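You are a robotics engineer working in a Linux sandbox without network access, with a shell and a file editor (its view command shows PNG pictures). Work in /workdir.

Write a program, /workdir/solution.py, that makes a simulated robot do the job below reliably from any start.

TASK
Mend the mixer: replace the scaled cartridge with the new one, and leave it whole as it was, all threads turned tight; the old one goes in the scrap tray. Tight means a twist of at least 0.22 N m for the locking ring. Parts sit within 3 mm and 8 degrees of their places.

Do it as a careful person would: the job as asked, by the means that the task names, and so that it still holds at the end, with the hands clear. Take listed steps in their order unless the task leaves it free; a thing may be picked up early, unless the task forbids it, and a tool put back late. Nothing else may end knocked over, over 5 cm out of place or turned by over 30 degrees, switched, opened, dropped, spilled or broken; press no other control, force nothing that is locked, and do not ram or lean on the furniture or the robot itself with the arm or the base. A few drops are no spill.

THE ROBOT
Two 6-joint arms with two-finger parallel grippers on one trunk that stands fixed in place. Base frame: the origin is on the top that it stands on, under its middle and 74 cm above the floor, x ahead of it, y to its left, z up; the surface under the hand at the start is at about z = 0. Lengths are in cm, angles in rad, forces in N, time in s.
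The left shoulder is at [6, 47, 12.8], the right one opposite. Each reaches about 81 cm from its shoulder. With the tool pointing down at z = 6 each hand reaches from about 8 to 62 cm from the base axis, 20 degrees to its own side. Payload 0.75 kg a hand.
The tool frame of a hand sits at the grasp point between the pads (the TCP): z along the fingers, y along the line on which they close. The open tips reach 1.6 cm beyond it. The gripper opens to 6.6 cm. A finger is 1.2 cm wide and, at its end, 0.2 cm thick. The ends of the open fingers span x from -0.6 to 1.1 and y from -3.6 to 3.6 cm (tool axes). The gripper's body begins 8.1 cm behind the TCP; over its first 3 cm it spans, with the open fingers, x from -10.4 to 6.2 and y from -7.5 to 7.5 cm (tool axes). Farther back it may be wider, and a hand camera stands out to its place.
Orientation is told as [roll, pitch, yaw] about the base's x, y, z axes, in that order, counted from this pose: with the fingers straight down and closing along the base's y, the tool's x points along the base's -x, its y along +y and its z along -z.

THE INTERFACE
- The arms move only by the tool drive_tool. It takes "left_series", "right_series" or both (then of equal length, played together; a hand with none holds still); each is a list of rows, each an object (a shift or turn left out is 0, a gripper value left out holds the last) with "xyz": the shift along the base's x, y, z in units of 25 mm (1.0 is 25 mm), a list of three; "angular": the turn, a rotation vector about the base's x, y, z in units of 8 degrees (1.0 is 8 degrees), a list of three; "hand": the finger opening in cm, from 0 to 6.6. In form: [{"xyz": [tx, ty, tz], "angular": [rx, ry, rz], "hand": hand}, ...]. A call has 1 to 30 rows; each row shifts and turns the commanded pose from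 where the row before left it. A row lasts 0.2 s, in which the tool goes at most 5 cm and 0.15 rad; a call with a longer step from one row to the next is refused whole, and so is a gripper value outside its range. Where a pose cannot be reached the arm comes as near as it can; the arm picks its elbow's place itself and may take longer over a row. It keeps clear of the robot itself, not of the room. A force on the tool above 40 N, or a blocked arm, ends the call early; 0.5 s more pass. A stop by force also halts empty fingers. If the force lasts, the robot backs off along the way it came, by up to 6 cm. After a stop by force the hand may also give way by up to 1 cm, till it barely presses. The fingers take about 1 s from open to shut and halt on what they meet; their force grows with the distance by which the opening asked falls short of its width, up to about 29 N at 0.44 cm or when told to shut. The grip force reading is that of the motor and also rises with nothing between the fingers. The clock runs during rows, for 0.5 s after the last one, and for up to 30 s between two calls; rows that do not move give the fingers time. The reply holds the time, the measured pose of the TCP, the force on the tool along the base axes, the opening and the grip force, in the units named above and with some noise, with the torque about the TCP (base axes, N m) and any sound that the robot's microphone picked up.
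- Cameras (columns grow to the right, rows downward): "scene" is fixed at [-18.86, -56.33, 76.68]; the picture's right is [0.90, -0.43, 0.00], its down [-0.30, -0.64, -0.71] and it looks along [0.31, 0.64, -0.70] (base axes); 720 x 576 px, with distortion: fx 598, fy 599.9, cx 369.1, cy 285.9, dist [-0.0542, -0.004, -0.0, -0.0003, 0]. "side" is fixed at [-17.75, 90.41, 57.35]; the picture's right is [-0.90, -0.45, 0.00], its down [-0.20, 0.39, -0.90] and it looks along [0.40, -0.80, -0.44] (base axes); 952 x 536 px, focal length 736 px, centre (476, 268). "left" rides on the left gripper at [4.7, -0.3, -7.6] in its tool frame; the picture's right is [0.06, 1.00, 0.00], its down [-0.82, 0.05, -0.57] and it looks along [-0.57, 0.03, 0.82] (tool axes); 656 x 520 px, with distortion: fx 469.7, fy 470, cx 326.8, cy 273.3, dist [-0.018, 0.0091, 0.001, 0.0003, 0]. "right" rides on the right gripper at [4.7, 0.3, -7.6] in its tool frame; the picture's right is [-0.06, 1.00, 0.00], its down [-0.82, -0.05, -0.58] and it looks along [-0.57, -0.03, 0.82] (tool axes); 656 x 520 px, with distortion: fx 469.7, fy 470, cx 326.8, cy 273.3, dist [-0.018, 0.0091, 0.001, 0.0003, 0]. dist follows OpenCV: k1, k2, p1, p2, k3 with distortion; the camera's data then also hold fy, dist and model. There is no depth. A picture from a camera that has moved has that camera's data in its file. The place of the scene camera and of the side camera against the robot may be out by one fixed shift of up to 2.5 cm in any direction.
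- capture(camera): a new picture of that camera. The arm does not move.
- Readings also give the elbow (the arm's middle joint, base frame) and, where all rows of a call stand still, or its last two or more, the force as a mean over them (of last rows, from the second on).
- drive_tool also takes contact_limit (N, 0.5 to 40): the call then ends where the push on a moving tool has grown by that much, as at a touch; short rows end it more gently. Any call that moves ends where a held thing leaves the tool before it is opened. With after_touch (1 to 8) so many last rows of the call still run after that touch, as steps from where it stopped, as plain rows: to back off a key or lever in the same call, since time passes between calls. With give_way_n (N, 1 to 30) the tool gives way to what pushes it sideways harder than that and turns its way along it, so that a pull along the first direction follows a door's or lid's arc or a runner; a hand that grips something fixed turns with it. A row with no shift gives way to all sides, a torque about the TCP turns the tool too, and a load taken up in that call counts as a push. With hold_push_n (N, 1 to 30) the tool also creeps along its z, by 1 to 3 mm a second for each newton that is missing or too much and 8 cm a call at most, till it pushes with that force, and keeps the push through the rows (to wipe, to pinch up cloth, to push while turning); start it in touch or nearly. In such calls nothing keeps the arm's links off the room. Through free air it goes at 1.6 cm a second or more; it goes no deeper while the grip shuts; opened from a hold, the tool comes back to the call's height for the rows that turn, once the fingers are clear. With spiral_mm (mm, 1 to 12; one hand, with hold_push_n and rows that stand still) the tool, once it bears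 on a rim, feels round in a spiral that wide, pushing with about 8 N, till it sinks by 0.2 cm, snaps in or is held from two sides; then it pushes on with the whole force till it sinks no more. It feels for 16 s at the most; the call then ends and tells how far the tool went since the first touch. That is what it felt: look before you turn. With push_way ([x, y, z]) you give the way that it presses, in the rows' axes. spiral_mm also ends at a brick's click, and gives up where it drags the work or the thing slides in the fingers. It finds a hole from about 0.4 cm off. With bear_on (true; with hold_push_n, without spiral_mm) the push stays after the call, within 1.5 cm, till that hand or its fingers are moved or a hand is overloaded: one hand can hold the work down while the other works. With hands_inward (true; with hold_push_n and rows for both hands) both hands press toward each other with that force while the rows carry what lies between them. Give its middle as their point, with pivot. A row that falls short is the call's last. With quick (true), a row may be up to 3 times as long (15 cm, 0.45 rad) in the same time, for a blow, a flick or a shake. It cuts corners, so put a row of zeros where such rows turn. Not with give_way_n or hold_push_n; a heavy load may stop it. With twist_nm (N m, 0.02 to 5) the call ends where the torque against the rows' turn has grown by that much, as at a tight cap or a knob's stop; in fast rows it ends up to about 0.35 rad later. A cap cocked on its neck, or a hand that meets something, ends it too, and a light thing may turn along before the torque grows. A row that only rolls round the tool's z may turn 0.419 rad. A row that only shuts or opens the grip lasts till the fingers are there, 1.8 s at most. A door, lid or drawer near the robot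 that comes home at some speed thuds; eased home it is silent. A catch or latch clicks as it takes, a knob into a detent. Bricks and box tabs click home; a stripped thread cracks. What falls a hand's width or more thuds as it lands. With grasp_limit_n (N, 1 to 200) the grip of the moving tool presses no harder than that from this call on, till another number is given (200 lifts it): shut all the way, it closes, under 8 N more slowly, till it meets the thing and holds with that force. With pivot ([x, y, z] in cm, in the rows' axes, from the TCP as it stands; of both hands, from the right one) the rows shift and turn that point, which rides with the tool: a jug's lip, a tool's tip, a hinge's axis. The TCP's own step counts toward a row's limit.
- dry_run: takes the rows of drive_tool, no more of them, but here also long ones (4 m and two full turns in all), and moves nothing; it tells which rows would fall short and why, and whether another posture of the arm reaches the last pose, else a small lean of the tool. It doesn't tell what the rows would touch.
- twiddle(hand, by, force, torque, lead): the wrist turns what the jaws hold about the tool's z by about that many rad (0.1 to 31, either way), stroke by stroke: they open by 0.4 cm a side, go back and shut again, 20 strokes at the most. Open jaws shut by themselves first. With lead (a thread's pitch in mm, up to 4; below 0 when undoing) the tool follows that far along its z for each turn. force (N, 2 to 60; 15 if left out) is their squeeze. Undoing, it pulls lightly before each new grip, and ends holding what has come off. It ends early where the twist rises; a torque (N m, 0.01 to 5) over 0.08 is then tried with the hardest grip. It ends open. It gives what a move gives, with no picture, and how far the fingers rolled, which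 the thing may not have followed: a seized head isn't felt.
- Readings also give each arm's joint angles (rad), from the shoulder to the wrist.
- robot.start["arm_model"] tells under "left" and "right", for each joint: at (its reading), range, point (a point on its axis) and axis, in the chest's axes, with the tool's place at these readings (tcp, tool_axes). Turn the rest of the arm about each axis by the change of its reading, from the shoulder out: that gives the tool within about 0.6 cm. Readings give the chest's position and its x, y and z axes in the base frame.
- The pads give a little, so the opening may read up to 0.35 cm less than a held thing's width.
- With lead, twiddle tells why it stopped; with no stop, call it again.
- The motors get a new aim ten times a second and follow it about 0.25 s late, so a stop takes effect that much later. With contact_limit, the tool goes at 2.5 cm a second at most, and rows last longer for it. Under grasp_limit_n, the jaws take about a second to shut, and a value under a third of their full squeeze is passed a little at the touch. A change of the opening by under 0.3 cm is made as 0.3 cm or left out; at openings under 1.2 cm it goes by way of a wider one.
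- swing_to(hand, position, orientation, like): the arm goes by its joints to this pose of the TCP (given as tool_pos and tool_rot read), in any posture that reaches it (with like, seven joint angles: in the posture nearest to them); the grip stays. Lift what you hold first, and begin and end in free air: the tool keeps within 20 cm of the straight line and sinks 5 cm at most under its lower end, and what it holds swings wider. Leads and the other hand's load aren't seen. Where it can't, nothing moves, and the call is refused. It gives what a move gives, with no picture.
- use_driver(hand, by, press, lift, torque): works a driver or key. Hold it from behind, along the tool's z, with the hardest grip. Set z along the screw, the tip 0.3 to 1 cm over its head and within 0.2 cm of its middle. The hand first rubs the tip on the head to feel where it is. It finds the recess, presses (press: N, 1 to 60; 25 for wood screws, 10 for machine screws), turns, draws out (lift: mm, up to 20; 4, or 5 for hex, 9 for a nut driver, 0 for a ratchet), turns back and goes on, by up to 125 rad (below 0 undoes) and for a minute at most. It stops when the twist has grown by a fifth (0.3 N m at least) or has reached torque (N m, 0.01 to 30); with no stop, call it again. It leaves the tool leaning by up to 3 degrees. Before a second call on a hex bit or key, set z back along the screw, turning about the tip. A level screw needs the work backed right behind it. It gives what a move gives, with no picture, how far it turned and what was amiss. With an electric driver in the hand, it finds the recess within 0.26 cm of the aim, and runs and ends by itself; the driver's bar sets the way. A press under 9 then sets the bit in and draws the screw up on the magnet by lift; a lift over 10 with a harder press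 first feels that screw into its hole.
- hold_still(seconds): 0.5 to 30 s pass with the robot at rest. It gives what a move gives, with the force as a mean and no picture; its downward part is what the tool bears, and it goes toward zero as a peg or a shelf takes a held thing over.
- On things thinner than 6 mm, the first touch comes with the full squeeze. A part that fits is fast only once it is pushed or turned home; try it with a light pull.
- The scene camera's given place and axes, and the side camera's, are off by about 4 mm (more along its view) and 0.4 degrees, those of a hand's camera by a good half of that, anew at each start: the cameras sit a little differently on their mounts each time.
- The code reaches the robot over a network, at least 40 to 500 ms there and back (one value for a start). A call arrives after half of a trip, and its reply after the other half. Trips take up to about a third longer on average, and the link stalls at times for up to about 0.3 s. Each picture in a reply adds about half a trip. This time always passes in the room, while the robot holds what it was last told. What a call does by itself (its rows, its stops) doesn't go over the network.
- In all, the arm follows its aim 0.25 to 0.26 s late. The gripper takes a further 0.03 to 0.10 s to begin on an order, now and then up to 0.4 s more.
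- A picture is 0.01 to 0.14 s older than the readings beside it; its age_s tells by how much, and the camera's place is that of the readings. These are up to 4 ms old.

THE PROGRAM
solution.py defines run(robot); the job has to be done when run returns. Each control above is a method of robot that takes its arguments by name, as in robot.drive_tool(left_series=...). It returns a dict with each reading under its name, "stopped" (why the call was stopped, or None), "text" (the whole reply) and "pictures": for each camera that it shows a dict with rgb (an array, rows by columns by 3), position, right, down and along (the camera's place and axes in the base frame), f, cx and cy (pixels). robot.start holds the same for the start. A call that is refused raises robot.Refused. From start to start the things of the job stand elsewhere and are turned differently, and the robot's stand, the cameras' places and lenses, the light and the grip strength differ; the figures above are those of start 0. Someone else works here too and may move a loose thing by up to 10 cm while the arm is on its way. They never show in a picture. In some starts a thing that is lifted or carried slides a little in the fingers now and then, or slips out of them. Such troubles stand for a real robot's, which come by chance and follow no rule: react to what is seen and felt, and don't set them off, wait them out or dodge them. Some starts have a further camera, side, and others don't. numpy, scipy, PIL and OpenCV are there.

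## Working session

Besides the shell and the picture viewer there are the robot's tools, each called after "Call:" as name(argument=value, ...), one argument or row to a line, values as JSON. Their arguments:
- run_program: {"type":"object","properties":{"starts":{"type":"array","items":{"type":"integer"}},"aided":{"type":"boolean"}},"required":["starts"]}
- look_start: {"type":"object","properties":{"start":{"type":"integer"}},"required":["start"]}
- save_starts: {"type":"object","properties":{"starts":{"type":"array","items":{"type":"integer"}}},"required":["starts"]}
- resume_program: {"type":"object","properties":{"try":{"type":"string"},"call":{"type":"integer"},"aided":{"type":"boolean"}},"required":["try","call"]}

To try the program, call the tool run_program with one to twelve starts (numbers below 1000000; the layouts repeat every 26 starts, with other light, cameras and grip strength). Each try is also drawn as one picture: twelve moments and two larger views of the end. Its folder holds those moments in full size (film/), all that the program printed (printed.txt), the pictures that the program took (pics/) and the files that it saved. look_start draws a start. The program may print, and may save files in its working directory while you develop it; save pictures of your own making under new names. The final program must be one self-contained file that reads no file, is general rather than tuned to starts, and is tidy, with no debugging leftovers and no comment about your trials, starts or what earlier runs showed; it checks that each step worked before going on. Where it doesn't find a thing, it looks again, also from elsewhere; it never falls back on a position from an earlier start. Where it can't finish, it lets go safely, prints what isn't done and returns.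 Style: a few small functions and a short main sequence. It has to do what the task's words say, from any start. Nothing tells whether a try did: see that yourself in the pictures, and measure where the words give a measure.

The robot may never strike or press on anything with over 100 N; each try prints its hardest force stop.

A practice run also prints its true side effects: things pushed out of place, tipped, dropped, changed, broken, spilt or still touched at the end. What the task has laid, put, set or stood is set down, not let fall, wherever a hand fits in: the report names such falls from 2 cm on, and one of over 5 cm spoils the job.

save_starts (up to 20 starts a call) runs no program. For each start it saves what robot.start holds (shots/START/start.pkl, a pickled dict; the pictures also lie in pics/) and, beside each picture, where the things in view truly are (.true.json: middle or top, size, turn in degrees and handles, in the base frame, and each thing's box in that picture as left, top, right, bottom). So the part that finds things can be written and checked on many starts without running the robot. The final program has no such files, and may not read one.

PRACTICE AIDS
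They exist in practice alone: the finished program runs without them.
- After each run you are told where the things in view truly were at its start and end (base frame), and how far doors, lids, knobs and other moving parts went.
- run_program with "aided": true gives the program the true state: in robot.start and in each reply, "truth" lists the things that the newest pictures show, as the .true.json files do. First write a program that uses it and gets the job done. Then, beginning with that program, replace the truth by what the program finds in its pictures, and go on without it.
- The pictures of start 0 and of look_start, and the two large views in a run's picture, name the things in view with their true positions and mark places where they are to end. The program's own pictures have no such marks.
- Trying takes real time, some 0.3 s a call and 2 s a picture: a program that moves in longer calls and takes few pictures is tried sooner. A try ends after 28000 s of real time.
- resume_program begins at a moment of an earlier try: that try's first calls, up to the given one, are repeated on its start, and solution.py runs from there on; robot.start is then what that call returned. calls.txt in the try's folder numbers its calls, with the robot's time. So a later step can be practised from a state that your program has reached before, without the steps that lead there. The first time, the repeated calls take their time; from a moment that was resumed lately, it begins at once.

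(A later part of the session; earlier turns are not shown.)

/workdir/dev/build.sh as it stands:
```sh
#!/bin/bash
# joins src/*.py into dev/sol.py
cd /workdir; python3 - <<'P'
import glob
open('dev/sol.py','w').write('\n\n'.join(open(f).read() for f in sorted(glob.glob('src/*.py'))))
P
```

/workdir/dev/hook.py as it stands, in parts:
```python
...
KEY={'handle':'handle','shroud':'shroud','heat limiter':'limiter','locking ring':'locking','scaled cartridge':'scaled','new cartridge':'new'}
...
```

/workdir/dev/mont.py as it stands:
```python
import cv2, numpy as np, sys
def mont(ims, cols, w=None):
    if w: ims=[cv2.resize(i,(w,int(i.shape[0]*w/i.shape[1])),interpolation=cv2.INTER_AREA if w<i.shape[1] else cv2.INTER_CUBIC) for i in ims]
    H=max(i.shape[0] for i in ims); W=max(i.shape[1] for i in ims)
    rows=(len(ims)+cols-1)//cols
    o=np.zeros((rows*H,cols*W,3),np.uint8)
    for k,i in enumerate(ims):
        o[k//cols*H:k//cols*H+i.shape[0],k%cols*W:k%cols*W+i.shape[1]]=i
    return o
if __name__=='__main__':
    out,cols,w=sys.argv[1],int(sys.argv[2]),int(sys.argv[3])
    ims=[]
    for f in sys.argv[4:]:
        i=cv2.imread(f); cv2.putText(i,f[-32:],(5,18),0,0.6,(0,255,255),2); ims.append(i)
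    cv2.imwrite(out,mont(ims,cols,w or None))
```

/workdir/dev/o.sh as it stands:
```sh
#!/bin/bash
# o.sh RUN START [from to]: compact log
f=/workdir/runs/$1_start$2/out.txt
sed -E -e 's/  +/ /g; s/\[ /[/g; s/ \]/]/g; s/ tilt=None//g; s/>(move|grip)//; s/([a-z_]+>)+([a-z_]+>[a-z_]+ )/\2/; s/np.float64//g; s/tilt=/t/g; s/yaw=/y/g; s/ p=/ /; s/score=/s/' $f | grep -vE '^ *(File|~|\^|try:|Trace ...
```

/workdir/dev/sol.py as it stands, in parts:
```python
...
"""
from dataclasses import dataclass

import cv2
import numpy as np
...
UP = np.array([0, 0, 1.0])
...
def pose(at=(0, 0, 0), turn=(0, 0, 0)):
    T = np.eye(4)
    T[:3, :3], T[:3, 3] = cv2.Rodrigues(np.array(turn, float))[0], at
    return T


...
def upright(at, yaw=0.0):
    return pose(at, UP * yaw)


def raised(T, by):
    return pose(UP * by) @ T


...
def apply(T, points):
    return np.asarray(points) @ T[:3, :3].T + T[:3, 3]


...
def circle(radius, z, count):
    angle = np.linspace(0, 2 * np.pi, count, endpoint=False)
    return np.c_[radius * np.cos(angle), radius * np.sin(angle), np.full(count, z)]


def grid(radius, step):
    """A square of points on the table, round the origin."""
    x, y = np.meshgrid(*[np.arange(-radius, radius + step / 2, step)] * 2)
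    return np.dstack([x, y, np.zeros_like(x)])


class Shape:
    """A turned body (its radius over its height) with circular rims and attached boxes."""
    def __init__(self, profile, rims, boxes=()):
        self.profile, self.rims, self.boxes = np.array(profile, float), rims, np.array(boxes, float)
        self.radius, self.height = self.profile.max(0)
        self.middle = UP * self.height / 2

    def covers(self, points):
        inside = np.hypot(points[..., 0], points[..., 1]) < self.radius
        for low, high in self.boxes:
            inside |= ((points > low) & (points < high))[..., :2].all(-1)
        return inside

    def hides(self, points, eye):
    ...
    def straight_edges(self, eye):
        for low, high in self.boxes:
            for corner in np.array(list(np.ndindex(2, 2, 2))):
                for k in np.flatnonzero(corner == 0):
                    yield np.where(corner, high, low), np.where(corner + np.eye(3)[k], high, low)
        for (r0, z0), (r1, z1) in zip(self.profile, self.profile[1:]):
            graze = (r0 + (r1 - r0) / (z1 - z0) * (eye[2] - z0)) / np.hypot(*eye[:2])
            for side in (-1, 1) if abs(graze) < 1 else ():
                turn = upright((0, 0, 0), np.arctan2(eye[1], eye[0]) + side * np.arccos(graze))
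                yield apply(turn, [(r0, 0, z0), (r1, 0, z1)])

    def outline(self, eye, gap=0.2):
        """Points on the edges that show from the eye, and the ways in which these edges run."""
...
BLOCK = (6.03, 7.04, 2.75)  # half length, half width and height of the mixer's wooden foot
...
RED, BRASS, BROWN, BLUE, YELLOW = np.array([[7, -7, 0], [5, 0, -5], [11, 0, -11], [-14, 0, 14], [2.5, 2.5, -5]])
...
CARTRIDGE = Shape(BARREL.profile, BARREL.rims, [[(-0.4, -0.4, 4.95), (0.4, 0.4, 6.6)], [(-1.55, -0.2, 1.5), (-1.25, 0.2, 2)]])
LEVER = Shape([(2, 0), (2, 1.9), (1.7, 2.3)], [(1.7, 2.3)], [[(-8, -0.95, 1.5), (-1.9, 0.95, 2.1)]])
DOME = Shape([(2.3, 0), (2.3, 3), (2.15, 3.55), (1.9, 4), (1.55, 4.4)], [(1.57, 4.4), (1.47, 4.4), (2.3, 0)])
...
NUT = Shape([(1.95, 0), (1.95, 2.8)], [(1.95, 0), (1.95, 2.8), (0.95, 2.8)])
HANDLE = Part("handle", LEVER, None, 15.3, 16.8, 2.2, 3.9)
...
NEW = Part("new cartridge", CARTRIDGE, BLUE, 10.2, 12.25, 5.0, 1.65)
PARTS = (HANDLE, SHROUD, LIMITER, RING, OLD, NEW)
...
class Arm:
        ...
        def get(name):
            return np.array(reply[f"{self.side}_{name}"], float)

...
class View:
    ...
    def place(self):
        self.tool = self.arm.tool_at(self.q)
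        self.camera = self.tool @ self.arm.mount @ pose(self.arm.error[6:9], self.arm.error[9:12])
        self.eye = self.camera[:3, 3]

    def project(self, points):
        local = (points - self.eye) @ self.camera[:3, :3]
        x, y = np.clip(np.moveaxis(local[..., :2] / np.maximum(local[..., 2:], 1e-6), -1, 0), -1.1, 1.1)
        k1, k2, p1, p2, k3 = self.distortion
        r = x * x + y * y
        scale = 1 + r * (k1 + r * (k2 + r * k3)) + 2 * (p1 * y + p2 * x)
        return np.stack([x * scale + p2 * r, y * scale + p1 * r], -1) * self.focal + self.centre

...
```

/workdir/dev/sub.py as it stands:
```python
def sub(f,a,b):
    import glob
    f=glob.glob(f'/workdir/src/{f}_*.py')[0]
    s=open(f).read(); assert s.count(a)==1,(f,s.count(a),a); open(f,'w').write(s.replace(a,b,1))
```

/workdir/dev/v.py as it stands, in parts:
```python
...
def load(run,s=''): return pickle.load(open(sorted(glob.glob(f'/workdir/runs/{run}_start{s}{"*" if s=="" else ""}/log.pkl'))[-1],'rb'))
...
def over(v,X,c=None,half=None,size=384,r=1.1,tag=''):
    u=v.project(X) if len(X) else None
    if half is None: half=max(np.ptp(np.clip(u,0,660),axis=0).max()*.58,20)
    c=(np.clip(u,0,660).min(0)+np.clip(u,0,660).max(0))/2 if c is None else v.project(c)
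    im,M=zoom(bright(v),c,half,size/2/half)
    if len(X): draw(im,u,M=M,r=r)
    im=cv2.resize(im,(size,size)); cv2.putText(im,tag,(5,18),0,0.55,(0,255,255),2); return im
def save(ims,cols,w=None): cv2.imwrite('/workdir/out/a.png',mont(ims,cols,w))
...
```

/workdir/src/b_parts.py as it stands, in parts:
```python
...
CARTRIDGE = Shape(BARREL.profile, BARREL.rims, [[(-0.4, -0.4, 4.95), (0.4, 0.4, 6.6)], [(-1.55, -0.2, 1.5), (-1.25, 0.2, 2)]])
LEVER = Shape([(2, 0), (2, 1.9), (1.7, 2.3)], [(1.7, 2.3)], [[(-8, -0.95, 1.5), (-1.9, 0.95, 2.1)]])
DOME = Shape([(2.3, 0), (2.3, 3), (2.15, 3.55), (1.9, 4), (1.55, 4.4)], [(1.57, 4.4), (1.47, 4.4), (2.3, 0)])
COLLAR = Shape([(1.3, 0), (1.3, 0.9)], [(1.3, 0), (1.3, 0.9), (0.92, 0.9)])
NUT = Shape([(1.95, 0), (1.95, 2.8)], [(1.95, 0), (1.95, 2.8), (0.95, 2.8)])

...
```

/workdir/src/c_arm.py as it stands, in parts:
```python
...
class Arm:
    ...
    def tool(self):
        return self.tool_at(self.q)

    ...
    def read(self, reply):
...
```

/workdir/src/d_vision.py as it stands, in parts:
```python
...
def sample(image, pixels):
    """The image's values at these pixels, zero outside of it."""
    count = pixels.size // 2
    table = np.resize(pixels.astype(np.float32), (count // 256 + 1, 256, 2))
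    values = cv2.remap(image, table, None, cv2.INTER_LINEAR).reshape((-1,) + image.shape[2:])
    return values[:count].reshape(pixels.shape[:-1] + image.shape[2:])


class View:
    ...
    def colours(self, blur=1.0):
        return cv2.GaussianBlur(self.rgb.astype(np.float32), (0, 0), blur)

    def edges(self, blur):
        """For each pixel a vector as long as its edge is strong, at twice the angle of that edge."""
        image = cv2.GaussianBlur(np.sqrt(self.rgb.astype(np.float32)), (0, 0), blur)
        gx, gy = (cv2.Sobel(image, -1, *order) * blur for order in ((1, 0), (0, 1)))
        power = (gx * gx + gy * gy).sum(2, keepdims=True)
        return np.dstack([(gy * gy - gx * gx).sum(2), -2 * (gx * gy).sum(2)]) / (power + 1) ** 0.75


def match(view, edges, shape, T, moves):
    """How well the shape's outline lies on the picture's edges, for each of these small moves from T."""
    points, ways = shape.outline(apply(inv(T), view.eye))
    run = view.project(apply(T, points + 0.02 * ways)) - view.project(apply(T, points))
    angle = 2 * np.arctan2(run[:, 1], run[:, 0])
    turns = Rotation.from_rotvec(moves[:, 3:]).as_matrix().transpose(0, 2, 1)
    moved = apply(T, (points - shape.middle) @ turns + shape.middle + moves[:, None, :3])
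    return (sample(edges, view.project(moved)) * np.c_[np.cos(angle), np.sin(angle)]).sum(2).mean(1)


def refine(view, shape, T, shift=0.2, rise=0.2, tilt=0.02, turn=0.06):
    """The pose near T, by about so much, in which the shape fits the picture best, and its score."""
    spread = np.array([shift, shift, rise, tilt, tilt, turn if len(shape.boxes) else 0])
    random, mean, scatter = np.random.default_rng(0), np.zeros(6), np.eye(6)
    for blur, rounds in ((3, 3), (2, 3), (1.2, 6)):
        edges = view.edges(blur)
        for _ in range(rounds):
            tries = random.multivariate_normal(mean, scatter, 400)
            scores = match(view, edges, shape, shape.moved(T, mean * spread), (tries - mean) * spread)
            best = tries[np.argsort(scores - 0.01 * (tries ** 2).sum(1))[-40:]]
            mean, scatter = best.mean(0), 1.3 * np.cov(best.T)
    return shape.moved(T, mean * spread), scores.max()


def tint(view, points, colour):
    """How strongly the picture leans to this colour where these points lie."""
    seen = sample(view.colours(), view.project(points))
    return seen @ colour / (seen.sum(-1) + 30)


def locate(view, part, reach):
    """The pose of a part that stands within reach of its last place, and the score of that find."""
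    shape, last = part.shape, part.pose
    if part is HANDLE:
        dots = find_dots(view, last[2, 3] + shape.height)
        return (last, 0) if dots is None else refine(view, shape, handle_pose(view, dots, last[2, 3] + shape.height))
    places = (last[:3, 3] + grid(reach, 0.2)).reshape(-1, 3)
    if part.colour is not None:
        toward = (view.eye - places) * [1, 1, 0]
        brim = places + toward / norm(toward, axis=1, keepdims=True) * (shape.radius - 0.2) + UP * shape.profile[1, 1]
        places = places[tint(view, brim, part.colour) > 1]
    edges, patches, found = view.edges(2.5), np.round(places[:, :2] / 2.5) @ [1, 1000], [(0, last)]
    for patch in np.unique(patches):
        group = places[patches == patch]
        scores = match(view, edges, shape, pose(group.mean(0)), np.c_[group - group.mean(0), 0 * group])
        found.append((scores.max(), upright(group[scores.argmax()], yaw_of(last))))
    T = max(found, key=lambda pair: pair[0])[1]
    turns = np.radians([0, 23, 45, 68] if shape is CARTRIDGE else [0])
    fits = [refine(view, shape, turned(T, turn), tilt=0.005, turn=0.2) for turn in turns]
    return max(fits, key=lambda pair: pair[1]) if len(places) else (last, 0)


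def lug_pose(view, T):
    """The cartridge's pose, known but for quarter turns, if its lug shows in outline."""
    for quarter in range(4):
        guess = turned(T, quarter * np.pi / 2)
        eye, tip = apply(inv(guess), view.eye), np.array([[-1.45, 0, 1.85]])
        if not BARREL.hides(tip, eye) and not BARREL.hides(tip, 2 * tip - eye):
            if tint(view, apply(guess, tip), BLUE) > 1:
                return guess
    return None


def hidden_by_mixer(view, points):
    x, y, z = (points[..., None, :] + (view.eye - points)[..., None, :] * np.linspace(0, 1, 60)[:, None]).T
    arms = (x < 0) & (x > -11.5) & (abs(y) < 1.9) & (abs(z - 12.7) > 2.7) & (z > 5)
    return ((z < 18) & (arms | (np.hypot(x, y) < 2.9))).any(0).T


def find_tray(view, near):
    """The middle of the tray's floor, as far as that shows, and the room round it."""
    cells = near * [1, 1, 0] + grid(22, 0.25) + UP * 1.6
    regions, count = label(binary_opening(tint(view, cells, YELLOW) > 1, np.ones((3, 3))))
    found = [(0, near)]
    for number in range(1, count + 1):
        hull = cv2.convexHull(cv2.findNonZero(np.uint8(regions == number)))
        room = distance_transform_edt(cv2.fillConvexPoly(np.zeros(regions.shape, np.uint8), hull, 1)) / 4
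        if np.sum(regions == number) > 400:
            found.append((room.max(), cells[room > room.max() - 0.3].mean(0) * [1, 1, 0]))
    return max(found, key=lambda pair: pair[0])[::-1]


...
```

Call:
run_program(
  starts=[0,5,7,10,11,14],
  aided=true,
)

```text
start 0: the program ran to its end; ended at 404 s after 234 calls; force stops 0; side effects: mx old was dropped, not set down; picture: runs/021_start0/film.png
truly, at the start (base frame, cm): new cartridge middle [23.8, -2.8, 3.3], turned -170.0 degrees; mixer shroud middle [16.0, 7.0, 13.0], turned -90.0 degrees; mixer handle middle [13.0, 7.0, 16.5], turned -90.0 degrees; scrap top [11.6, -23.1, 0.4], turned 97.0 degrees; mixer leaflet middle [46.0, 37.6, 13.3], turned -86.0 degrees; scrap tray middle [11.6, -23.1, 1.4], turned 97.0 degrees; marker pen middle [49.0, -26.0, 0.9], turned -15.0 degrees
truly, at the end (base frame, cm): new cartridge middle [23.8, -2.8, 3.3], turned -170.0 degrees; heat limiter middle [16.0, 19.9, 0.5], turned -150.0 degrees; locking ring middle [2.3, 8.6, 2.0], turned -13.0 degrees; mixer shroud middle [27.7, 7.3, 2.2], turned -90.0 degrees; mixer handle middle [22.1, 34.5, 1.2], turned -2.0 degrees; scaled cartridge middle [-5.0, 8.2, 1.2], turned -22.0 degrees; scrap top [11.6, -23.1, 0.4], turned 97.0 degrees; scrap tray middle [11.6, -23.1, 1.4], turned 97.0 degrees

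start 5: the program ran to its end; ended at 509 s after 227 calls; force stops 0; side effects: mx ring on the floor; mx handle on the floor; mx old was dropped, not set down; mx handle was dropped, not set down; mx ring was dropped, not set down; picture: runs/021_start5/film.png
truly, at the start (base frame, cm): new cartridge middle [7.1, -19.3, 3.3], turned 154.0 degrees; mixer shroud middle [16.0, 12.0, 13.0], turned -90.0 degrees; mixer handle middle [13.0, 12.0, 16.5], turned -90.0 degrees; scrap top [18.6, -5.9, 0.4], turned 87.0 degrees; mixer leaflet middle [37.1, 32.0, 13.3], turned -91.0 degrees; notebook middle [47.0, -36.0, 0.7], turned -82.0 degrees
truly, at the end (base frame, cm): new cartridge middle [7.1, -19.3, 3.3], turned 154.0 degrees; heat limiter middle [29.8, 0.5, 0.5], turned -90.0 degrees; mixer shroud middle [19.1, 24.9, 2.2], turned -29.0 degrees; mixer handle middle [-75.8, 57.8, -72.8], turned -163.0 degrees; scaled cartridge middle [-7.7, 19.3, 1.2], turned -50.0 degrees; scrap top [18.6, -5.9, 0.4], turned 87.0 degrees; scrap tray middle [18.6, -5.9, 1.4], turned 87.0 degrees; mixer leaflet middle [37.1, 32.0, 13.3], turned -91.0 degrees; notebook middle [47.0, -36.0, 0.7], turned -82.0 degrees

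start 7: the program ran to its end; ended at 395 s after 198 calls; force stops 0; side effects: none; picture: runs/021_start7/film.png
truly, at the start (base frame, cm): new cartridge middle [5.8, -13.6, 3.3], turned 79.0 degrees; mixer shroud middle [16.0, 2.0, 13.0], turned -90.0 degrees; mixer handle middle [13.0, 2.0, 16.5], turned -90.0 degrees; scrap top [20.0, -33.0, 0.4], turned -94.0 degrees; mixer leaflet middle [32.1, 36.9, 13.3], turned -88.0 degrees; notebook middle [47.0, -46.0, 0.7], turned -82.0 degrees; scrap tray middle [20.0, -33.0, 1.4], turned -94.0 degrees; marker pen middle [49.0, -31.0, 0.9], turned -15.0 degrees
truly, at the end (base frame, cm): new cartridge middle [5.8, -13.6, 3.3], turned 79.0 degrees; heat limiter middle [19.8, 33.4, 0.5], turned -65.0 degrees; locking ring middle [31.1, -2.5, 1.4], turned 1.0 degrees; mixer shroud middle [29.6, 5.0, 2.2], turned -86.0 degrees; mixer handle middle [11.8, 15.2, 1.2], turned -102.0 degrees; scaled cartridge middle [15.8, 2.0, 13.5], turned -90.0 degrees; scrap top [20.0, -33.0, 0.4], turned -94.0 degrees; scrap tray middle [20.0, -33.0, 1.4], turned -94.0 degrees; marker pen middle [49.0, -31.0, 0.9], turned -15.0 degrees; mixer leaflet middle [32.1, 36.9, 13.3], turned -88.0 degrees

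start 10: the program ran to its end; ended at 413 s after 233 calls; force stops 0; side effects: mx old was dropped, not set down; picture: runs/021_start10/film.png
truly, at the start (base frame, cm): new cartridge middle [8.8, -7.7, 3.3], turned -23.0 degrees; mixer shroud middle [16.0, 7.0, 13.0], turned -90.0 degrees; mixer handle middle [13.0, 7.0, 16.5], turned -90.0 degrees; scrap top [20.0, -28.0, 0.4], turned -94.0 degrees; scrap tray middle [20.0, -28.0, 1.4], turned -94.0 degrees; mixer leaflet middle [32.4, 43.0, 13.3], turned -108.0 degrees; marker pen middle [49.0, -26.0, 0.9], turned -15.0 degrees
truly, at the end (base frame, cm): new cartridge middle [8.8, -7.7, 3.3], turned -23.0 degrees; heat limiter middle [28.1, 0.5, 0.5], turned -90.0 degrees; locking ring middle [12.8, 21.7, 2.0], turned 54.0 degrees; mixer shroud middle [2.2, 13.9, 2.2], turned -149.0 degrees; mixer handle middle [41.6, 9.8, 1.2], turned -61.0 degrees; scaled cartridge middle [16.4, 20.2, 1.3], turned 178.0 degrees; scrap top [20.0, -28.0, 0.4], turned -94.0 degrees; scrap tray middle [20.0, -28.0, 1.4], turned -94.0 degrees; notebook middle [47.0, -41.0, 0.7], turned -82.0 degrees; marker pen middle [49.0, -26.0, 0.9], turned -15.0 degrees

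start 11: the program ran to its end; ended at 452 s after 238 calls; force stops 0; side effects: mx old was dropped, not set down; picture: runs/021_start11/film.png
truly, at the start (base frame, cm): new cartridge middle [8.6, -4.1, 3.3], turned -19.0 degrees; mixer shroud middle [16.0, 12.0, 13.0], turned -90.0 degrees; mixer handle middle [13.0, 12.0, 16.5], turned -90.0 degrees; scrap top [14.3, -13.7, 0.4], turned 3.0 degrees; mixer leaflet middle [36.8, 30.1, 13.3], turned -82.0 degrees; notebook middle [47.0, -36.0, 0.7], turned -82.0 degrees
truly, at the end (base frame, cm): new cartridge middle [8.6, -4.1, 3.3], turned -19.0 degrees; heat limiter middle [19.8, 21.8, 0.5], turned 140.0 degrees; locking ring middle [11.5, 16.4, 4.4], turned 20.0 degrees; mixer shroud middle [29.9, -25.4, 2.2], turned -100.0 degrees; mixer handle middle [-2.4, 7.3, 1.2], turned 127.0 degrees; scaled cartridge middle [28.0, 9.9, 1.2], turned -171.0 degrees; scrap top [14.3, -13.7, 0.4], turned 3.0 degrees; scrap tray middle [14.3, -13.7, 1.4], turned 3.0 degrees; mixer leaflet middle [36.8, 30.1, 13.3], turned -82.0 degrees; notebook middle [47.0, -36.0, 0.7], turned -82.0 degrees

start 14: the program ran to its end; ended at 440 s after 234 calls; force stops 0; side effects: mx old was dropped, not set down; picture: runs/021_start14/film.png
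truly, at the start (base frame, cm): new cartridge middle [17.7, -10.1, 3.3], turned 38.0 degrees; mixer shroud middle [16.0, 12.0, 13.0], turned -90.0 degrees; mixer handle middle [13.0, 12.0, 16.5], turned -90.0 degrees; scrap top [20.0, -23.0, 0.4], turned -94.0 degrees; mixer leaflet middle [33.1, 43.2, 13.3], turned -77.0 degrees; notebook middle [47.0, -36.0, 0.7], turned -82.0 degrees; scrap tray middle [20.0, -23.0, 1.4], turned -94.0 degrees
truly, at the end (base frame, cm): new cartridge middle [17.7, -10.1, 3.3], turned 38.0 degrees; heat limiter middle [24.0, 35.6, 1.3], turned 52.0 degrees; locking ring middle [6.0, 21.1, 2.0], turned -69.0 degrees; mixer shroud middle [29.2, -3.4, 2.3], turned -169.0 degrees; mixer handle middle [23.7, 22.8, 1.2], turned 2.0 degrees; scaled cartridge middle [0.9, -12.4, 1.1], turned 126.0 degrees; scrap top [20.0, -23.0, 0.4], turned -94.0 degrees; scrap tray middle [20.0, -23.0, 1.4], turned -94.0 degrees; notebook middle [47.0, -36.0, 0.7], turned -82.0 degrees
```

```bash
cd /workdir && for s in 0 5 7 10 11 14; do echo == $s; W=260 dev/o.sh 021 $s | grep -E -A1 'DROP|LANDED|Trouble' | grep -vE '^--|reach_for|END' | sed -E 's/^#[0-9]+ l [0-9]+ exp>travel (\[[^]]*\]).*w=[0-9.]+/to \1/; s/T: .*//' | tr '\n' ' ' | sed 's/DROP/\nDROP/g'; echo; done; W=260 dev/o.sh 021 7 | tail -9
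```

```text
== 0

DROP row 4 of 26 to [12.55 8.34 8.71] {'heard': 'thud'}  LANDED handle handle [6.2 30.5 0.05] y88 t180 
DROP row 5 of 12 to [13.73 -0.47 9.08] {'heard': 'thud'}  LANDED shroud shroud [11.7 0.3 0.] y0 t0 
DROP row 15 of 18 to [0.36 12.81 8.4] {'heard': 'thud'}  LANDED heat limiter limiter [0. 12.9 0.05] y-60 t0 
DROP row 16 of 19 to [-11.9 8.34 8.35] {'heard': 'thud, thud'}  LANDED locking ring [] 
DROP row 9 of 14 to [-18.04 5.13 11.98] {'heard': 'thud'}  LANDED scaled cartridge [] 
== 5

DROP row 10 of 22 to [-18.36 4. 8.53] {'heard': 'thud, thud, thud, thud'}  LANDED handle handle [-90.92 42.93 -73.95] y-73 t180 
DROP row 16 of 18 to [3.16 12.87 9.14] {'heard': 'thud'}  LANDED shroud shroud [3.1 12.9 0.] y61 t0 
DROP row 13 of 14 to [13.59 -10.76 8.05] {'heard': 'thud'}  LANDED heat limiter limiter [13.8 -11.5 0.05] y0 t0 
DROP row 3 of 17 to [-10.46 9.61 8.21] {'heard': 'thud, thud, thud'}  LANDED locking ring [] 
DROP row 21 of 22 to [-19.78 9.94 11.03] {'heard': 'thud'}  LANDED scaled cartridge sca [-23.59 7.4 -2.1] y40 t90 
== 7

DROP row 11 of 14 to [-10.6 11.46 8.49] {'heard': 'thud'}  LANDED handle handle [-1.27 12.58 0.05] y-12 t180 
DROP row 7 of 13 to [13.93 2.82 8.63] {'heard': 'thud'}  LANDED shroud shroud [13.6 3. 0.] y4 t0 
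DROP row 17 of 20 to [-2.91 14. 8.35] {'heard': 'thud'}  LANDED heat limiter limiter [3.8 31.4 0.05] y25 t180 
DROP row 13 of 15 to [16.6 -3.12 8.7] {'heard': 'thud'}  sol.Trouble: the left arm does not reach [33. -2. 21.] 
== 10

DROP row 15 of 20 to [15.39 4.1 9.11] {'heard': 'thud'}  LANDED handle handle [28.22 4.25 0.05] y29 t180 
DROP row 18 of 19 to [-13.62 6.8 8.79]  LANDED shroud shroud [-13.8 6.9 0.] y-59 t0 
DROP row 10 of 13 to [12.19 -6.5 8.39] {'heard': 'thud'}  LANDED heat limiter limiter [12.1 -6.5 0.05] y0 t0 
DROP row 14 of 19 to [-7.35 12.92 8.6] {'heard': 'thud'}  LANDED locking ring ring [-5. 11.6 0.6] y143 t90 
DROP row 4 of 15 to [-19.15 7.36 11.23] {'heard': 'thud'}  LANDED scaled cartridge sca [0.39 13.05 -2.] y-92 t90 
== 11

DROP row 13 of 22 to [-18.07 3.88 8.62] {'heard': 'thud'}  LANDED handle handle [-20.8 -6.51 0.05] y-143 t180 
DROP row 2 of 13 to [8.85 -13.85 9.02] {'heard': 'thud, thud'}  LANDED shroud shroud [13.9 -37.4 0.] y-10 t180 
DROP row 11 of 18 to [1.71 12.87 7.88] {'heard': 'thud'}  LANDED heat limiter limiter [3.8 9.8 0.05] y-130 t180 
DROP row 6 of 19 to [-10.72 9.68 8.41] {'heard': 'thud'}  LANDED locking ring ring [-4.5 4.4 3.] y110 t0 
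DROP row 2 of 21 to [-19.9 10.01 11.2] {'heard': 'thud'}  LANDED scaled cartridge [] 
== 14

DROP row 5 of 20 to [15.23 -0.62 8.8] {'heard': 'thud'}  LANDED handle handle [7.6 13.8 0.05] y92 t0 
DROP row 9 of 12 to [12.08 -9.27 8.94] {'heard': 'thud'}  LANDED shroud shroud [13.2 -15.4 0.1] y-79 t90 
DROP row 2 of 15 to [-19.74 3.93 7.92]  LANDED heat limiter [] 
DROP row 15 of 17 to [-11.76 8.45 8.08] {'heard': 'thud'}  LANDED locking ring ring [-10. 9.1 0.6] y21 t90 
DROP row 6 of 13 to [-2.71 -13.84 11.11] {'heard': 'thud, thud'}  LANDED scaled cartridge [] 
#195 l 386 take_off>lift_off [-0.13 0.09 20.66] t[-0.1 1.] y85 F=[-0.3 2.9 -5.1] Tz=0.01 w=3.86 foot=[-0.2 0.07 18.16] T: ring [-0.1 0.1 18.2] y-140 t1
#196 l 387 take_off>lift_off [-0.15 -0. 21.55] t[-0.2 0.5] y85 F=[-1.1 4.7 -5.8] Tz=0.03 w=3.86 foot=[-0.22 -0.04 19.05] T: ring [-0.1 -0.1 19.1] y-140 t1
#197 l 391 exp>take_off [-0.08 -0.25 21.72] t[0.3 -0.7] y1 F=[1.9 -8.1 -1.1] Tz=0.09 w=3.86 foot=[-0.13 -0.23 19.22] T: ring [0. -0.3 19.2] y136 t1
DROP row 13 of 15
#198 l 395 exp>travel [16.6 -3.12 8.7] t[-0.1 -2.2] y-60 F=[0.7 -1. 2.9] Tz=0.1 w=6.55 {'heard': 'thud'} T: ring [15.2 -4.5 0.1] y91 t2
 left.move(raised(left.tool,12))
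 q = self.inverse(inv(self.base) @ goal, self.q + self.error[:6]) - self.error[:6]
sol.Trouble: the left arm does not reach [33. -2. 21.]
END real 202 calls 198
```

```bash
cd /workdir
cd dev && cat > drops.py <<'E'
from v import *
import hook
def cases(run='021',starts=(0,5,7,10,11,14)):
    for s in starts:
        D=load(run,s); V=[v for v in D['views'] if v.tag=='exp']; k=-1; last=-9
        for v in V:
            if v.i!=last+1: k+=1
            last=v.i; part=PARTS[k]; v.place()
            o=[o for o in v.truth or [] if hook.KEY[part.name] in o['name']]
            yield s,D,part,v,(o[0] if o else None)
if __name__=='__main__':
    best={}
    for s,D,part,v,o in cases():
        if o is None: continue
        X=np.array(o['centre'])-D['M']; u=v.project(X)
        if 40<u[0]<616 and 30<u[1]<400 and (u[1]<140 or abs(u[0]-327)<100):
            d=norm(X-v.eye)
            if d<best.get((part.name,s),(99,))[0]: best[(part.name,s)]=(d,v,X,o)
    ims=[over(v,np.zeros((0,3)),c=X,half=(130 if 'handle' in k[0] else 60)*30/d,size=220,tag=f"{k[1]} v{v.i} t{o.get('tilt')}") for k,(d,v,X,o) in sorted(best.items())]
    save(ims,6)
E
python3 drops.py
```

```text
(no output)
```

View /workdir/out/a.png

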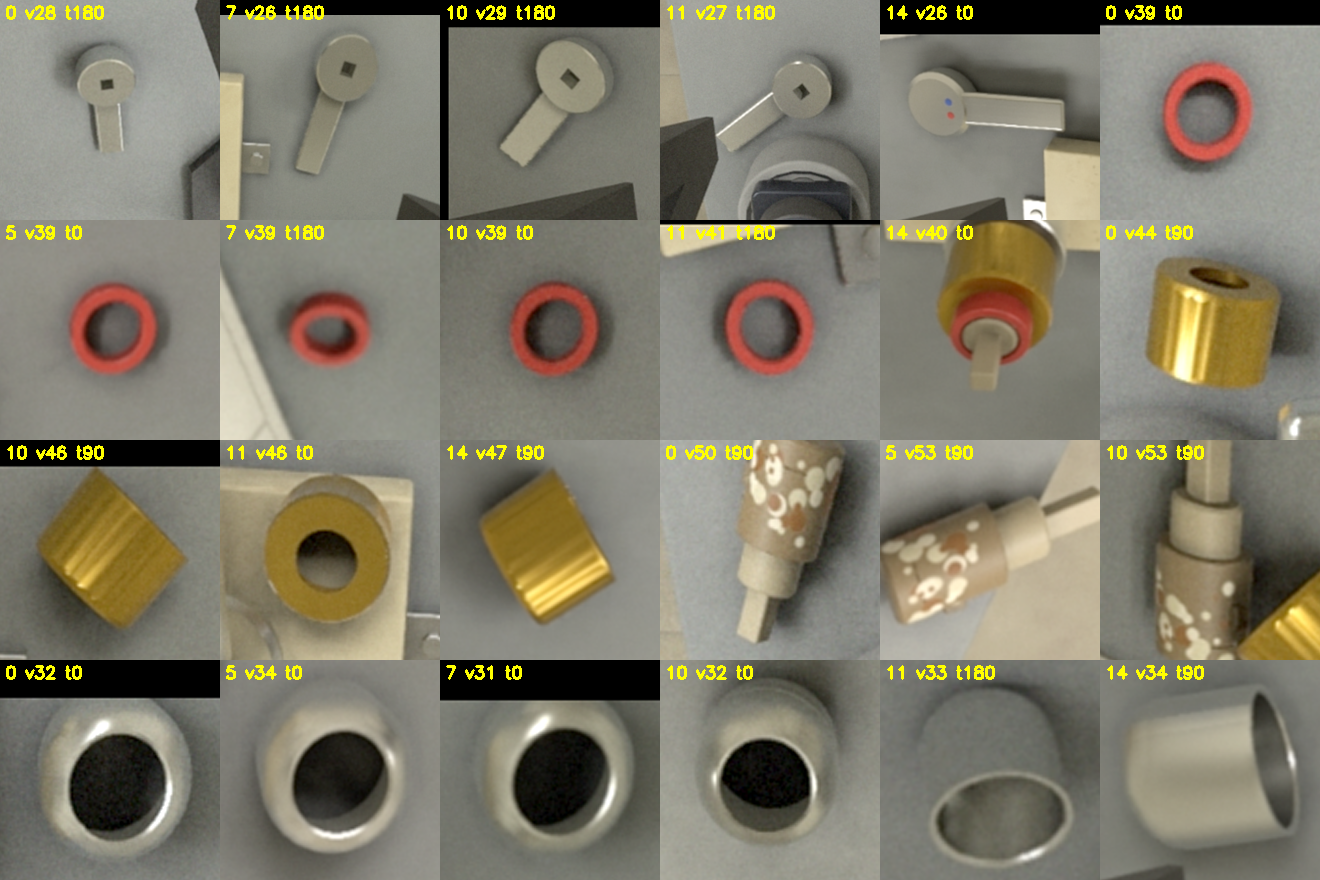

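```bash
cd /workdir && cp -r src src_v1 && python3 - <<'P'
import sys; sys.path.insert(0,'dev')
from sub import sub
sub('a','''        self.middle = UP * self.height / 2

    def covers(self, points):
        inside = np.hypot(points[..., 0], points[..., 1]) < self.radius
        for low, high in self.boxes:
            inside |= ((points > low) & (points < high))[..., :2].all(-1)
        return inside
''','''        self.middle = UP * self.height / 2

    def resting(self, T):
        """The pose, turned like T, in which the body lies on the table over the origin."""
        T = pose(-apply(T, self.middle)) @ T
        return raised(T, -min(apply(T, circle(radius, z, 24))[:, 2].min() for radius, z in self.profile))
''')
sub('a','''        for (r0, z0), (r1, z1) in zip(self.profile, self.profile[1:]):
            graze = (r0 + (r1 - r0) / (z1 - z0) * (eye[2] - z0)) / np.hypot(*eye[:2])''','''        for (r0, z0), (r1, z1) in zip(self.profile, self.profile[1:]):
            graze = (r0 + (r1 - r0) / (z1 - z0) * (eye[2] - z0)) / (np.hypot(*eye[:2]) + 1e-6)''')
sub('b','''LEVER = Shape([(2, 0), (2, 1.9), (1.7, 2.3)], [(1.7, 2.3)], [[(-8, -0.95, 1.5), (-1.9, 0.95, 2.1)]])''',
'''LEVER = Shape([(2, 0), (2, 1.9), (1.7, 2.3)], [(2, 0), (1.7, 2.3)],
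              [[(-8, -0.95, 1.5), (-1.9, 0.95, 2.1)], [(-0.45, -0.45, 0), (0.45, 0.45, 1)]])''')
sub('b','(1.47, 4.4), (2.3, 0)])','(1.47, 4.4), (2.3, 0), (2.15, 0)])')
sub('b','[(1.3, 0), (1.3, 0.9), (0.92, 0.9)]','[(1.3, 0), (0.92, 0), (1.3, 0.9), (0.92, 0.9)]')
sub('b','[(1.95, 0), (1.95, 2.8), (0.95, 2.8)]','[(1.95, 0), (1.62, 0), (1.95, 2.8), (0.95, 2.8)]')
s=open('src/d_vision.py').read()
a=s.index('def locate('); b=s.index('def lug_pose(')
s=s[:a]+'''def resting_poses(shape):
    """The ways in which a part may stand or lie on the table."""
    yaws = np.radians(np.arange(0, 360, 12))
    flat = [upright((0, 0, 0), yaw) @ pose(turn=(roll, 0, 0)) for roll in {LEVER: (0, np.pi), NUT: (0, np.pi), DOME: (0, np.pi)}.get(shape, (0,))
            for yaw in {LEVER: yaws, CARTRIDGE: yaws[:8:2]}.get(shape, (0,))]
    lying = [upright((0, 0, 0), yaw) @ pose(turn=(0, np.pi / 2, 0)) for yaw in yaws if shape is not LEVER]
    return [shape.resting(T) for T in flat + lying]


def locate(view, part, reach):
    """The pose of a part that rests within reach of its last place, and the score of that find."""
    shape, edges = part.shape, view.edges(3)
    places = (part.pose[:3, 3] * [1, 1, 0] + grid(reach, 0.25)).reshape(-1, 3)
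    places[(abs(places) < BLOCK).all(1), 2] = BLOCK[2]
    signs = norm(edges, axis=2) > 0.8 if part.colour is None else view.tint(part.colour) > 1
    near = distance_transform_edt(~signs).astype(np.float32)
    middles = places + shape.middle
    likely = view.shows(middles) & (sample(near, view.project(middles)) < 500 / norm(middles - view.eye, axis=1))
    for other in PARTS:
        if other is not part:
            likely &= norm(middles - apply(other.pose, other.shape.middle), axis=1) > 2
    places, found = places[likely], []
    patches = np.round(places[:, :2] / 5) @ [1, 1000]
    for patch, rest in product(np.unique(patches), resting_poses(shape)):
        group = places[patches == patch]
        T = pose(group.mean(0)) @ rest
        scores = match(view, edges, shape, T, np.c_[(group - group.mean(0)) @ T[:3, :3], 0 * group], 0.4)
        found.append((pose(group[scores.argmax()]) @ rest, scores.max()))
    fits = [refine(view, shape, T, tilt=0.005, turn=0.12) for T, _ in sorted(found, key=score_of)[-6:]]
    return max(fits, key=score_of, default=(part.pose, 0))


'''+s[b:]
s=s.replace('''def match(view, edges, shape, T, moves):''','''def score_of(find):
    return find[1]


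def match(view, edges, shape, T, moves, gap=0.2):''').replace("shape.outline(apply(inv(T), view.eye))","shape.outline(apply(inv(T), view.eye), gap)")
s=s.replace('''    spread = np.array([shift, shift, rise, tilt, tilt, turn if len(shape.boxes) else 0])
''','''    spread = np.array([shift, shift, rise, tilt, tilt, turn if len(shape.boxes) else 0])
    if abs(T[2, 2]) < 0.5:
        spread = np.array([rise, shift, shift, turn, tilt, 5 * spread[5]])
''')
s=s.replace('''def tint(view, points, colour):
    """How strongly the picture leans to this colour where these points lie."""
    seen = sample(view.colours(), view.project(points))
    return seen @ colour / (seen.sum(-1) + 30)


''','')
s=s.replace('''    def edges(self, blur):''','''    def tint(self, colour):
        """How strongly each pixel leans to this colour."""
        image = self.colours()
        return image @ np.float32(colour) / (image.sum(2) + 30)

    def shows(self, points):
        """Whether these points are in the picture, and behind neither the fingers nor the mixer."""
        pixels = self.project(points)
        column, row = np.moveaxis(pixels - self.centre, -1, 0)
        between_fingers = (row < -135) | (abs(column) < 110 + 0.35 * np.maximum(0, row + 60))
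        shown = between_fingers & ((pixels > 2) & (pixels < np.array(self.rgb.shape[1::-1]) - 3)).all(-1)
        shown[shown] = ~hidden_by_mixer(self, points[shown])
        return shown

    def edges(self, blur):''')
s=s.replace("tint(view, apply(guess, tip), BLUE)","sample(view.tint(BLUE), view.project(apply(guess, tip)))").replace("tint(view, cells, YELLOW)","sample(view.tint(YELLOW), view.project(cells))")
open('src/d_vision.py','w').write(s)
sub('a','from dataclasses import dataclass\n','from dataclasses import dataclass\nfrom itertools import product\n')
P
dev/build.sh; cd dev; cat > drop2.py <<'E'
from drops import *
import time,sys
ims=[]
for s,D,part,v,o in cases(starts=eval(sys.argv[1])):
    for p,(T,_) in zip(PARTS,D['parts']): p.pose=pose(UP*p.seat) if p is not NEW else T
    for w in D['views']:
        for t in w.truth or []:
            for p in PARTS:
                if w.i<=v.i and hook.KEY[p.name] in t['name']: p.pose=pose(np.array(t['centre'])-D['M']-p.shape.middle+(np.array([3*np.cos(np.radians(t['yaw']+90)),3*np.sin(np.radians(t['yaw']+90)),0]) if p is HANDLE else 0))
    true=apply(part.pose,part.shape.middle); vis=o is not None and v.shows(true[None])[0] and true[2]<6
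    part.pose=pose(v.tool[:3,3]); t=time.time(); T,sc=locate(v,part,22); t=time.time()-t
    err=norm(apply(T,part.shape.middle)-true); 
    vis=vis and abs(true-v.tool[:3,3])[:2].max()<22
    print(f"{s}/{v.i} {part.name[-6:]} {'VIS' if vis else '-  '} s={sc:.2f} e={err:.1f} up={T[2,2]:.0f}/{o and o.get('tilt')} {t:.0f}s",end=' | ' if len(ims)%3<2 else '\n')
    ims.append(over(v,apply(T,part.shape.outline(apply(inv(T),v.eye),.4)[0]),size=165,r=.8,tag=f"{s}/{v.i} {sc:.1f} {'V' if vis else ''}") if sc else np.zeros((165,165,3),np.uint8))
cv2.imwrite(f'/workdir/out/{sys.argv[2]}.png',mont(ims,8))
E
(python3 drop2.py 0,5,7 a > /tmp/a.txt &  python3 drop2.py 10,11,14 b > /tmp/b.txt; wait); cat /tmp/a.txt; echo; cat /tmp/b.txt
```

```text
0/25 handle -   s=1.29 e=27.2 up=-1/180 10s | 0/26 handle -   s=1.33 e=25.1 up=1/180 9s | 0/27 handle -   s=1.40 e=27.2 up=1/180 9s
0/28 handle -   s=1.66 e=25.6 up=1/180 11s | 0/31 shroud -   s=2.62 e=18.7 up=-0/0 3s | 0/32 shroud VIS s=3.46 e=1.1 up=1/0 3s
0/33 shroud VIS s=3.20 e=0.6 up=1/0 3s | 0/34 shroud VIS s=3.41 e=0.7 up=1/0 3s | 0/37 imiter VIS s=3.33 e=0.4 up=1/0 1s
0/38 imiter -   s=0.00 e=25.7 up=1/None 0s | 0/39 imiter VIS s=3.29 e=0.3 up=1/0 1s | 0/40 imiter VIS s=3.39 e=0.4 up=1/0 1s
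0/43 g ring VIS s=2.24 e=0.3 up=0/90 1s | 0/44 g ring VIS s=2.67 e=0.3 up=0/90 1s | 0/45 g ring -   s=0.74 e=15.9 up=0/None 1s
0/46 g ring -   s=0.88 e=16.5 up=-1/None 1s | 0/49 tridge VIS s=1.22 e=1.3 up=0/90 3s | 0/50 tridge VIS s=1.43 e=1.3 up=-0/90 3s
0/51 tridge -   s=0.90 e=17.4 up=-0/None 3s | 0/52 tridge -   s=0.94 e=36.7 up=0/None 3s | 5/26 handle -   s=1.02 e=117.3 up=-1/180 8s
5/27 handle -   s=1.22 e=120.3 up=1/180 11s | 5/28 handle -   s=1.42 e=123.3 up=-1/180 11s | 5/29 handle -   s=1.07 e=119.9 up=-1/180 9s
5/32 shroud VIS s=2.24 e=0.8 up=1/0 3s | 5/33 shroud -   s=1.51 e=11.6 up=-0/0 3s | 5/34 shroud VIS s=3.08 e=0.8 up=1/0 4s
5/35 shroud VIS s=3.09 e=0.8 up=1/0 3s | 5/38 imiter -   s=1.88 e=17.7 up=-0/None 1s | 5/39 imiter VIS s=3.06 e=0.2 up=1/0 1s
5/40 imiter VIS s=3.00 e=0.2 up=1/0 1s | 5/41 imiter -   s=0.34 e=2.2 up=-0/0 1s | 5/44 g ring -   s=0.39 e=29.4 up=0/None 1s
5/45 g ring -   s=0.00 e=17.4 up=1/None 0s | 5/46 g ring -   s=0.76 e=17.2 up=1/None 1s | 5/47 g ring -   s=0.00 e=17.1 up=1/None 0s
5/50 tridge VIS s=1.45 e=0.8 up=-0/90 4s | 5/51 tridge VIS s=0.84 e=3.1 up=1/90 4s | 5/52 tridge -   s=1.04 e=23.0 up=0/None 3s
5/53 tridge VIS s=1.31 e=0.8 up=0/90 3s | 7/24 handle -   s=1.03 e=21.3 up=-1/180 9s | 7/25 handle -   s=1.29 e=29.2 up=1/180 8s
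7/26 handle VIS s=2.18 e=6.0 up=-1/180 8s | 7/27 handle VIS s=1.97 e=5.9 up=-1/180 7s | 7/30 shroud -   s=2.22 e=19.2 up=-0/0 3s
7/31 shroud VIS s=2.36 e=0.4 up=1/0 2s | 7/32 shroud VIS s=2.73 e=0.8 up=1/0 2s | 7/33 shroud VIS s=2.78 e=0.3 up=1/0 4s
7/36 imiter -   s=0.02 e=32.4 up=-0/None 1s | 7/37 imiter -   s=0.00 e=15.6 up=1/None 0s | 7/38 imiter -   s=1.96 e=1.0 up=0/180 1s
7/39 imiter VIS s=3.02 e=0.1 up=1/180 1s | 
10/26 handle -   s=1.51 e=21.3 up=-1/180 9s | 10/27 handle VIS s=2.53 e=5.9 up=-1/180 7s | 10/28 handle VIS s=3.05 e=5.9 up=-1/180 6s
10/29 handle VIS s=3.17 e=5.9 up=-1/180 11s | 10/32 shroud VIS s=2.87 e=0.8 up=1/0 4s | 10/33 shroud -   s=1.35 e=19.4 up=-0/0 3s
10/34 shroud -   s=1.72 e=15.8 up=0/0 3s | 10/35 shroud VIS s=2.06 e=0.3 up=1/0 3s | 10/38 imiter -   s=0.44 e=2.0 up=-0/0 1s
10/39 imiter VIS s=3.04 e=0.2 up=1/0 1s | 10/40 imiter VIS s=2.98 e=0.2 up=1/0 1s | 10/41 imiter VIS s=1.77 e=0.1 up=1/0 1s
10/44 g ring VIS s=1.75 e=0.4 up=-0/90 1s | 10/45 g ring -   s=0.63 e=2.9 up=-0/90 1s | 10/46 g ring VIS s=2.54 e=0.2 up=0/90 1s
10/47 g ring VIS s=2.31 e=0.5 up=-0/90 1s | 10/50 tridge -   s=1.00 e=20.5 up=0/None 5s | 10/51 tridge -   s=0.84 e=23.4 up=0/None 4s
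10/52 tridge VIS s=0.89 e=10.4 up=0/90 4s | 10/53 tridge VIS s=1.05 e=0.9 up=-0/90 5s | 11/26 handle -   s=3.57 e=6.0 up=-1/180 10s
11/27 handle -   s=2.67 e=6.0 up=-1/180 13s | 11/28 handle -   s=1.31 e=22.2 up=1/180 11s | 11/29 handle -   s=1.10 e=32.4 up=-1/180 8s
11/32 shroud -   s=2.08 e=33.8 up=-0/180 4s | 11/33 shroud -   s=2.15 e=16.1 up=0/180 3s | 11/34 shroud -   s=2.57 e=35.9 up=0/180 3s
11/35 shroud -   s=2.93 e=33.5 up=0/180 4s | 11/38 imiter -   s=0.73 e=2.1 up=-0/180 1s | 11/39 imiter VIS s=2.67 e=0.1 up=1/180 1s
11/40 imiter VIS s=3.05 e=0.2 up=1/180 1s | 11/41 imiter VIS s=3.19 e=0.3 up=1/180 1s | 11/44 g ring -   s=0.97 e=4.1 up=0/0 1s
11/45 g ring VIS s=2.80 e=0.2 up=1/0 1s | 11/46 g ring VIS s=3.03 e=0.3 up=1/0 1s | 11/47 g ring -   s=1.35 e=8.7 up=-0/0 1s
11/50 tridge -   s=0.75 e=18.5 up=1/None 3s | 11/51 tridge -   s=1.03 e=40.1 up=-0/90 3s | 11/52 tridge -   s=1.12 e=14.6 up=-0/90 3s
11/53 tridge -   s=0.71 e=45.7 up=0/None 3s | 14/26 handle VIS s=2.83 e=0.2 up=1/0 9s | 14/27 handle -   s=1.18 e=13.1 up=-1/0 4s
14/28 handle VIS s=1.49 e=6.2 up=1/0 5s | 14/29 handle VIS s=2.48 e=0.1 up=1/0 8s | 14/32 shroud -   s=2.30 e=17.3 up=0/90 4s
14/33 shroud VIS s=2.47 e=0.7 up=0/90 3s | 14/34 shroud VIS s=2.31 e=0.6 up=0/90 2s | 14/35 shroud -   s=2.80 e=20.7 up=0/90 3s
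14/38 imiter -   s=0.01 e=28.8 up=-0/None 1s | 14/39 imiter -   s=0.00 e=18.0 up=1/0 0s | 14/40 imiter -   s=0.00 e=18.1 up=1/0 0s
14/41 imiter -   s=0.33 e=12.7 up=0/None 1s | 14/44 g ring VIS s=2.20 e=0.2 up=-0/90 1s | 14/45 g ring -   s=0.51 e=3.4 up=-0/90 1s
14/46 g ring VIS s=1.04 e=0.5 up=0/90 1s | 14/47 g ring VIS s=2.50 e=0.1 up=0/90 1s | 14/50 tridge -   s=0.81 e=22.7 up=0/90 2s
14/51 tridge -   s=1.01 e=16.8 up=-0/90 2s | 14/52 tridge -   s=1.09 e=27.9 up=0/None 3s | 14/53 tridge -   s=1.06 e=32.8 up=-0/None 3s
```

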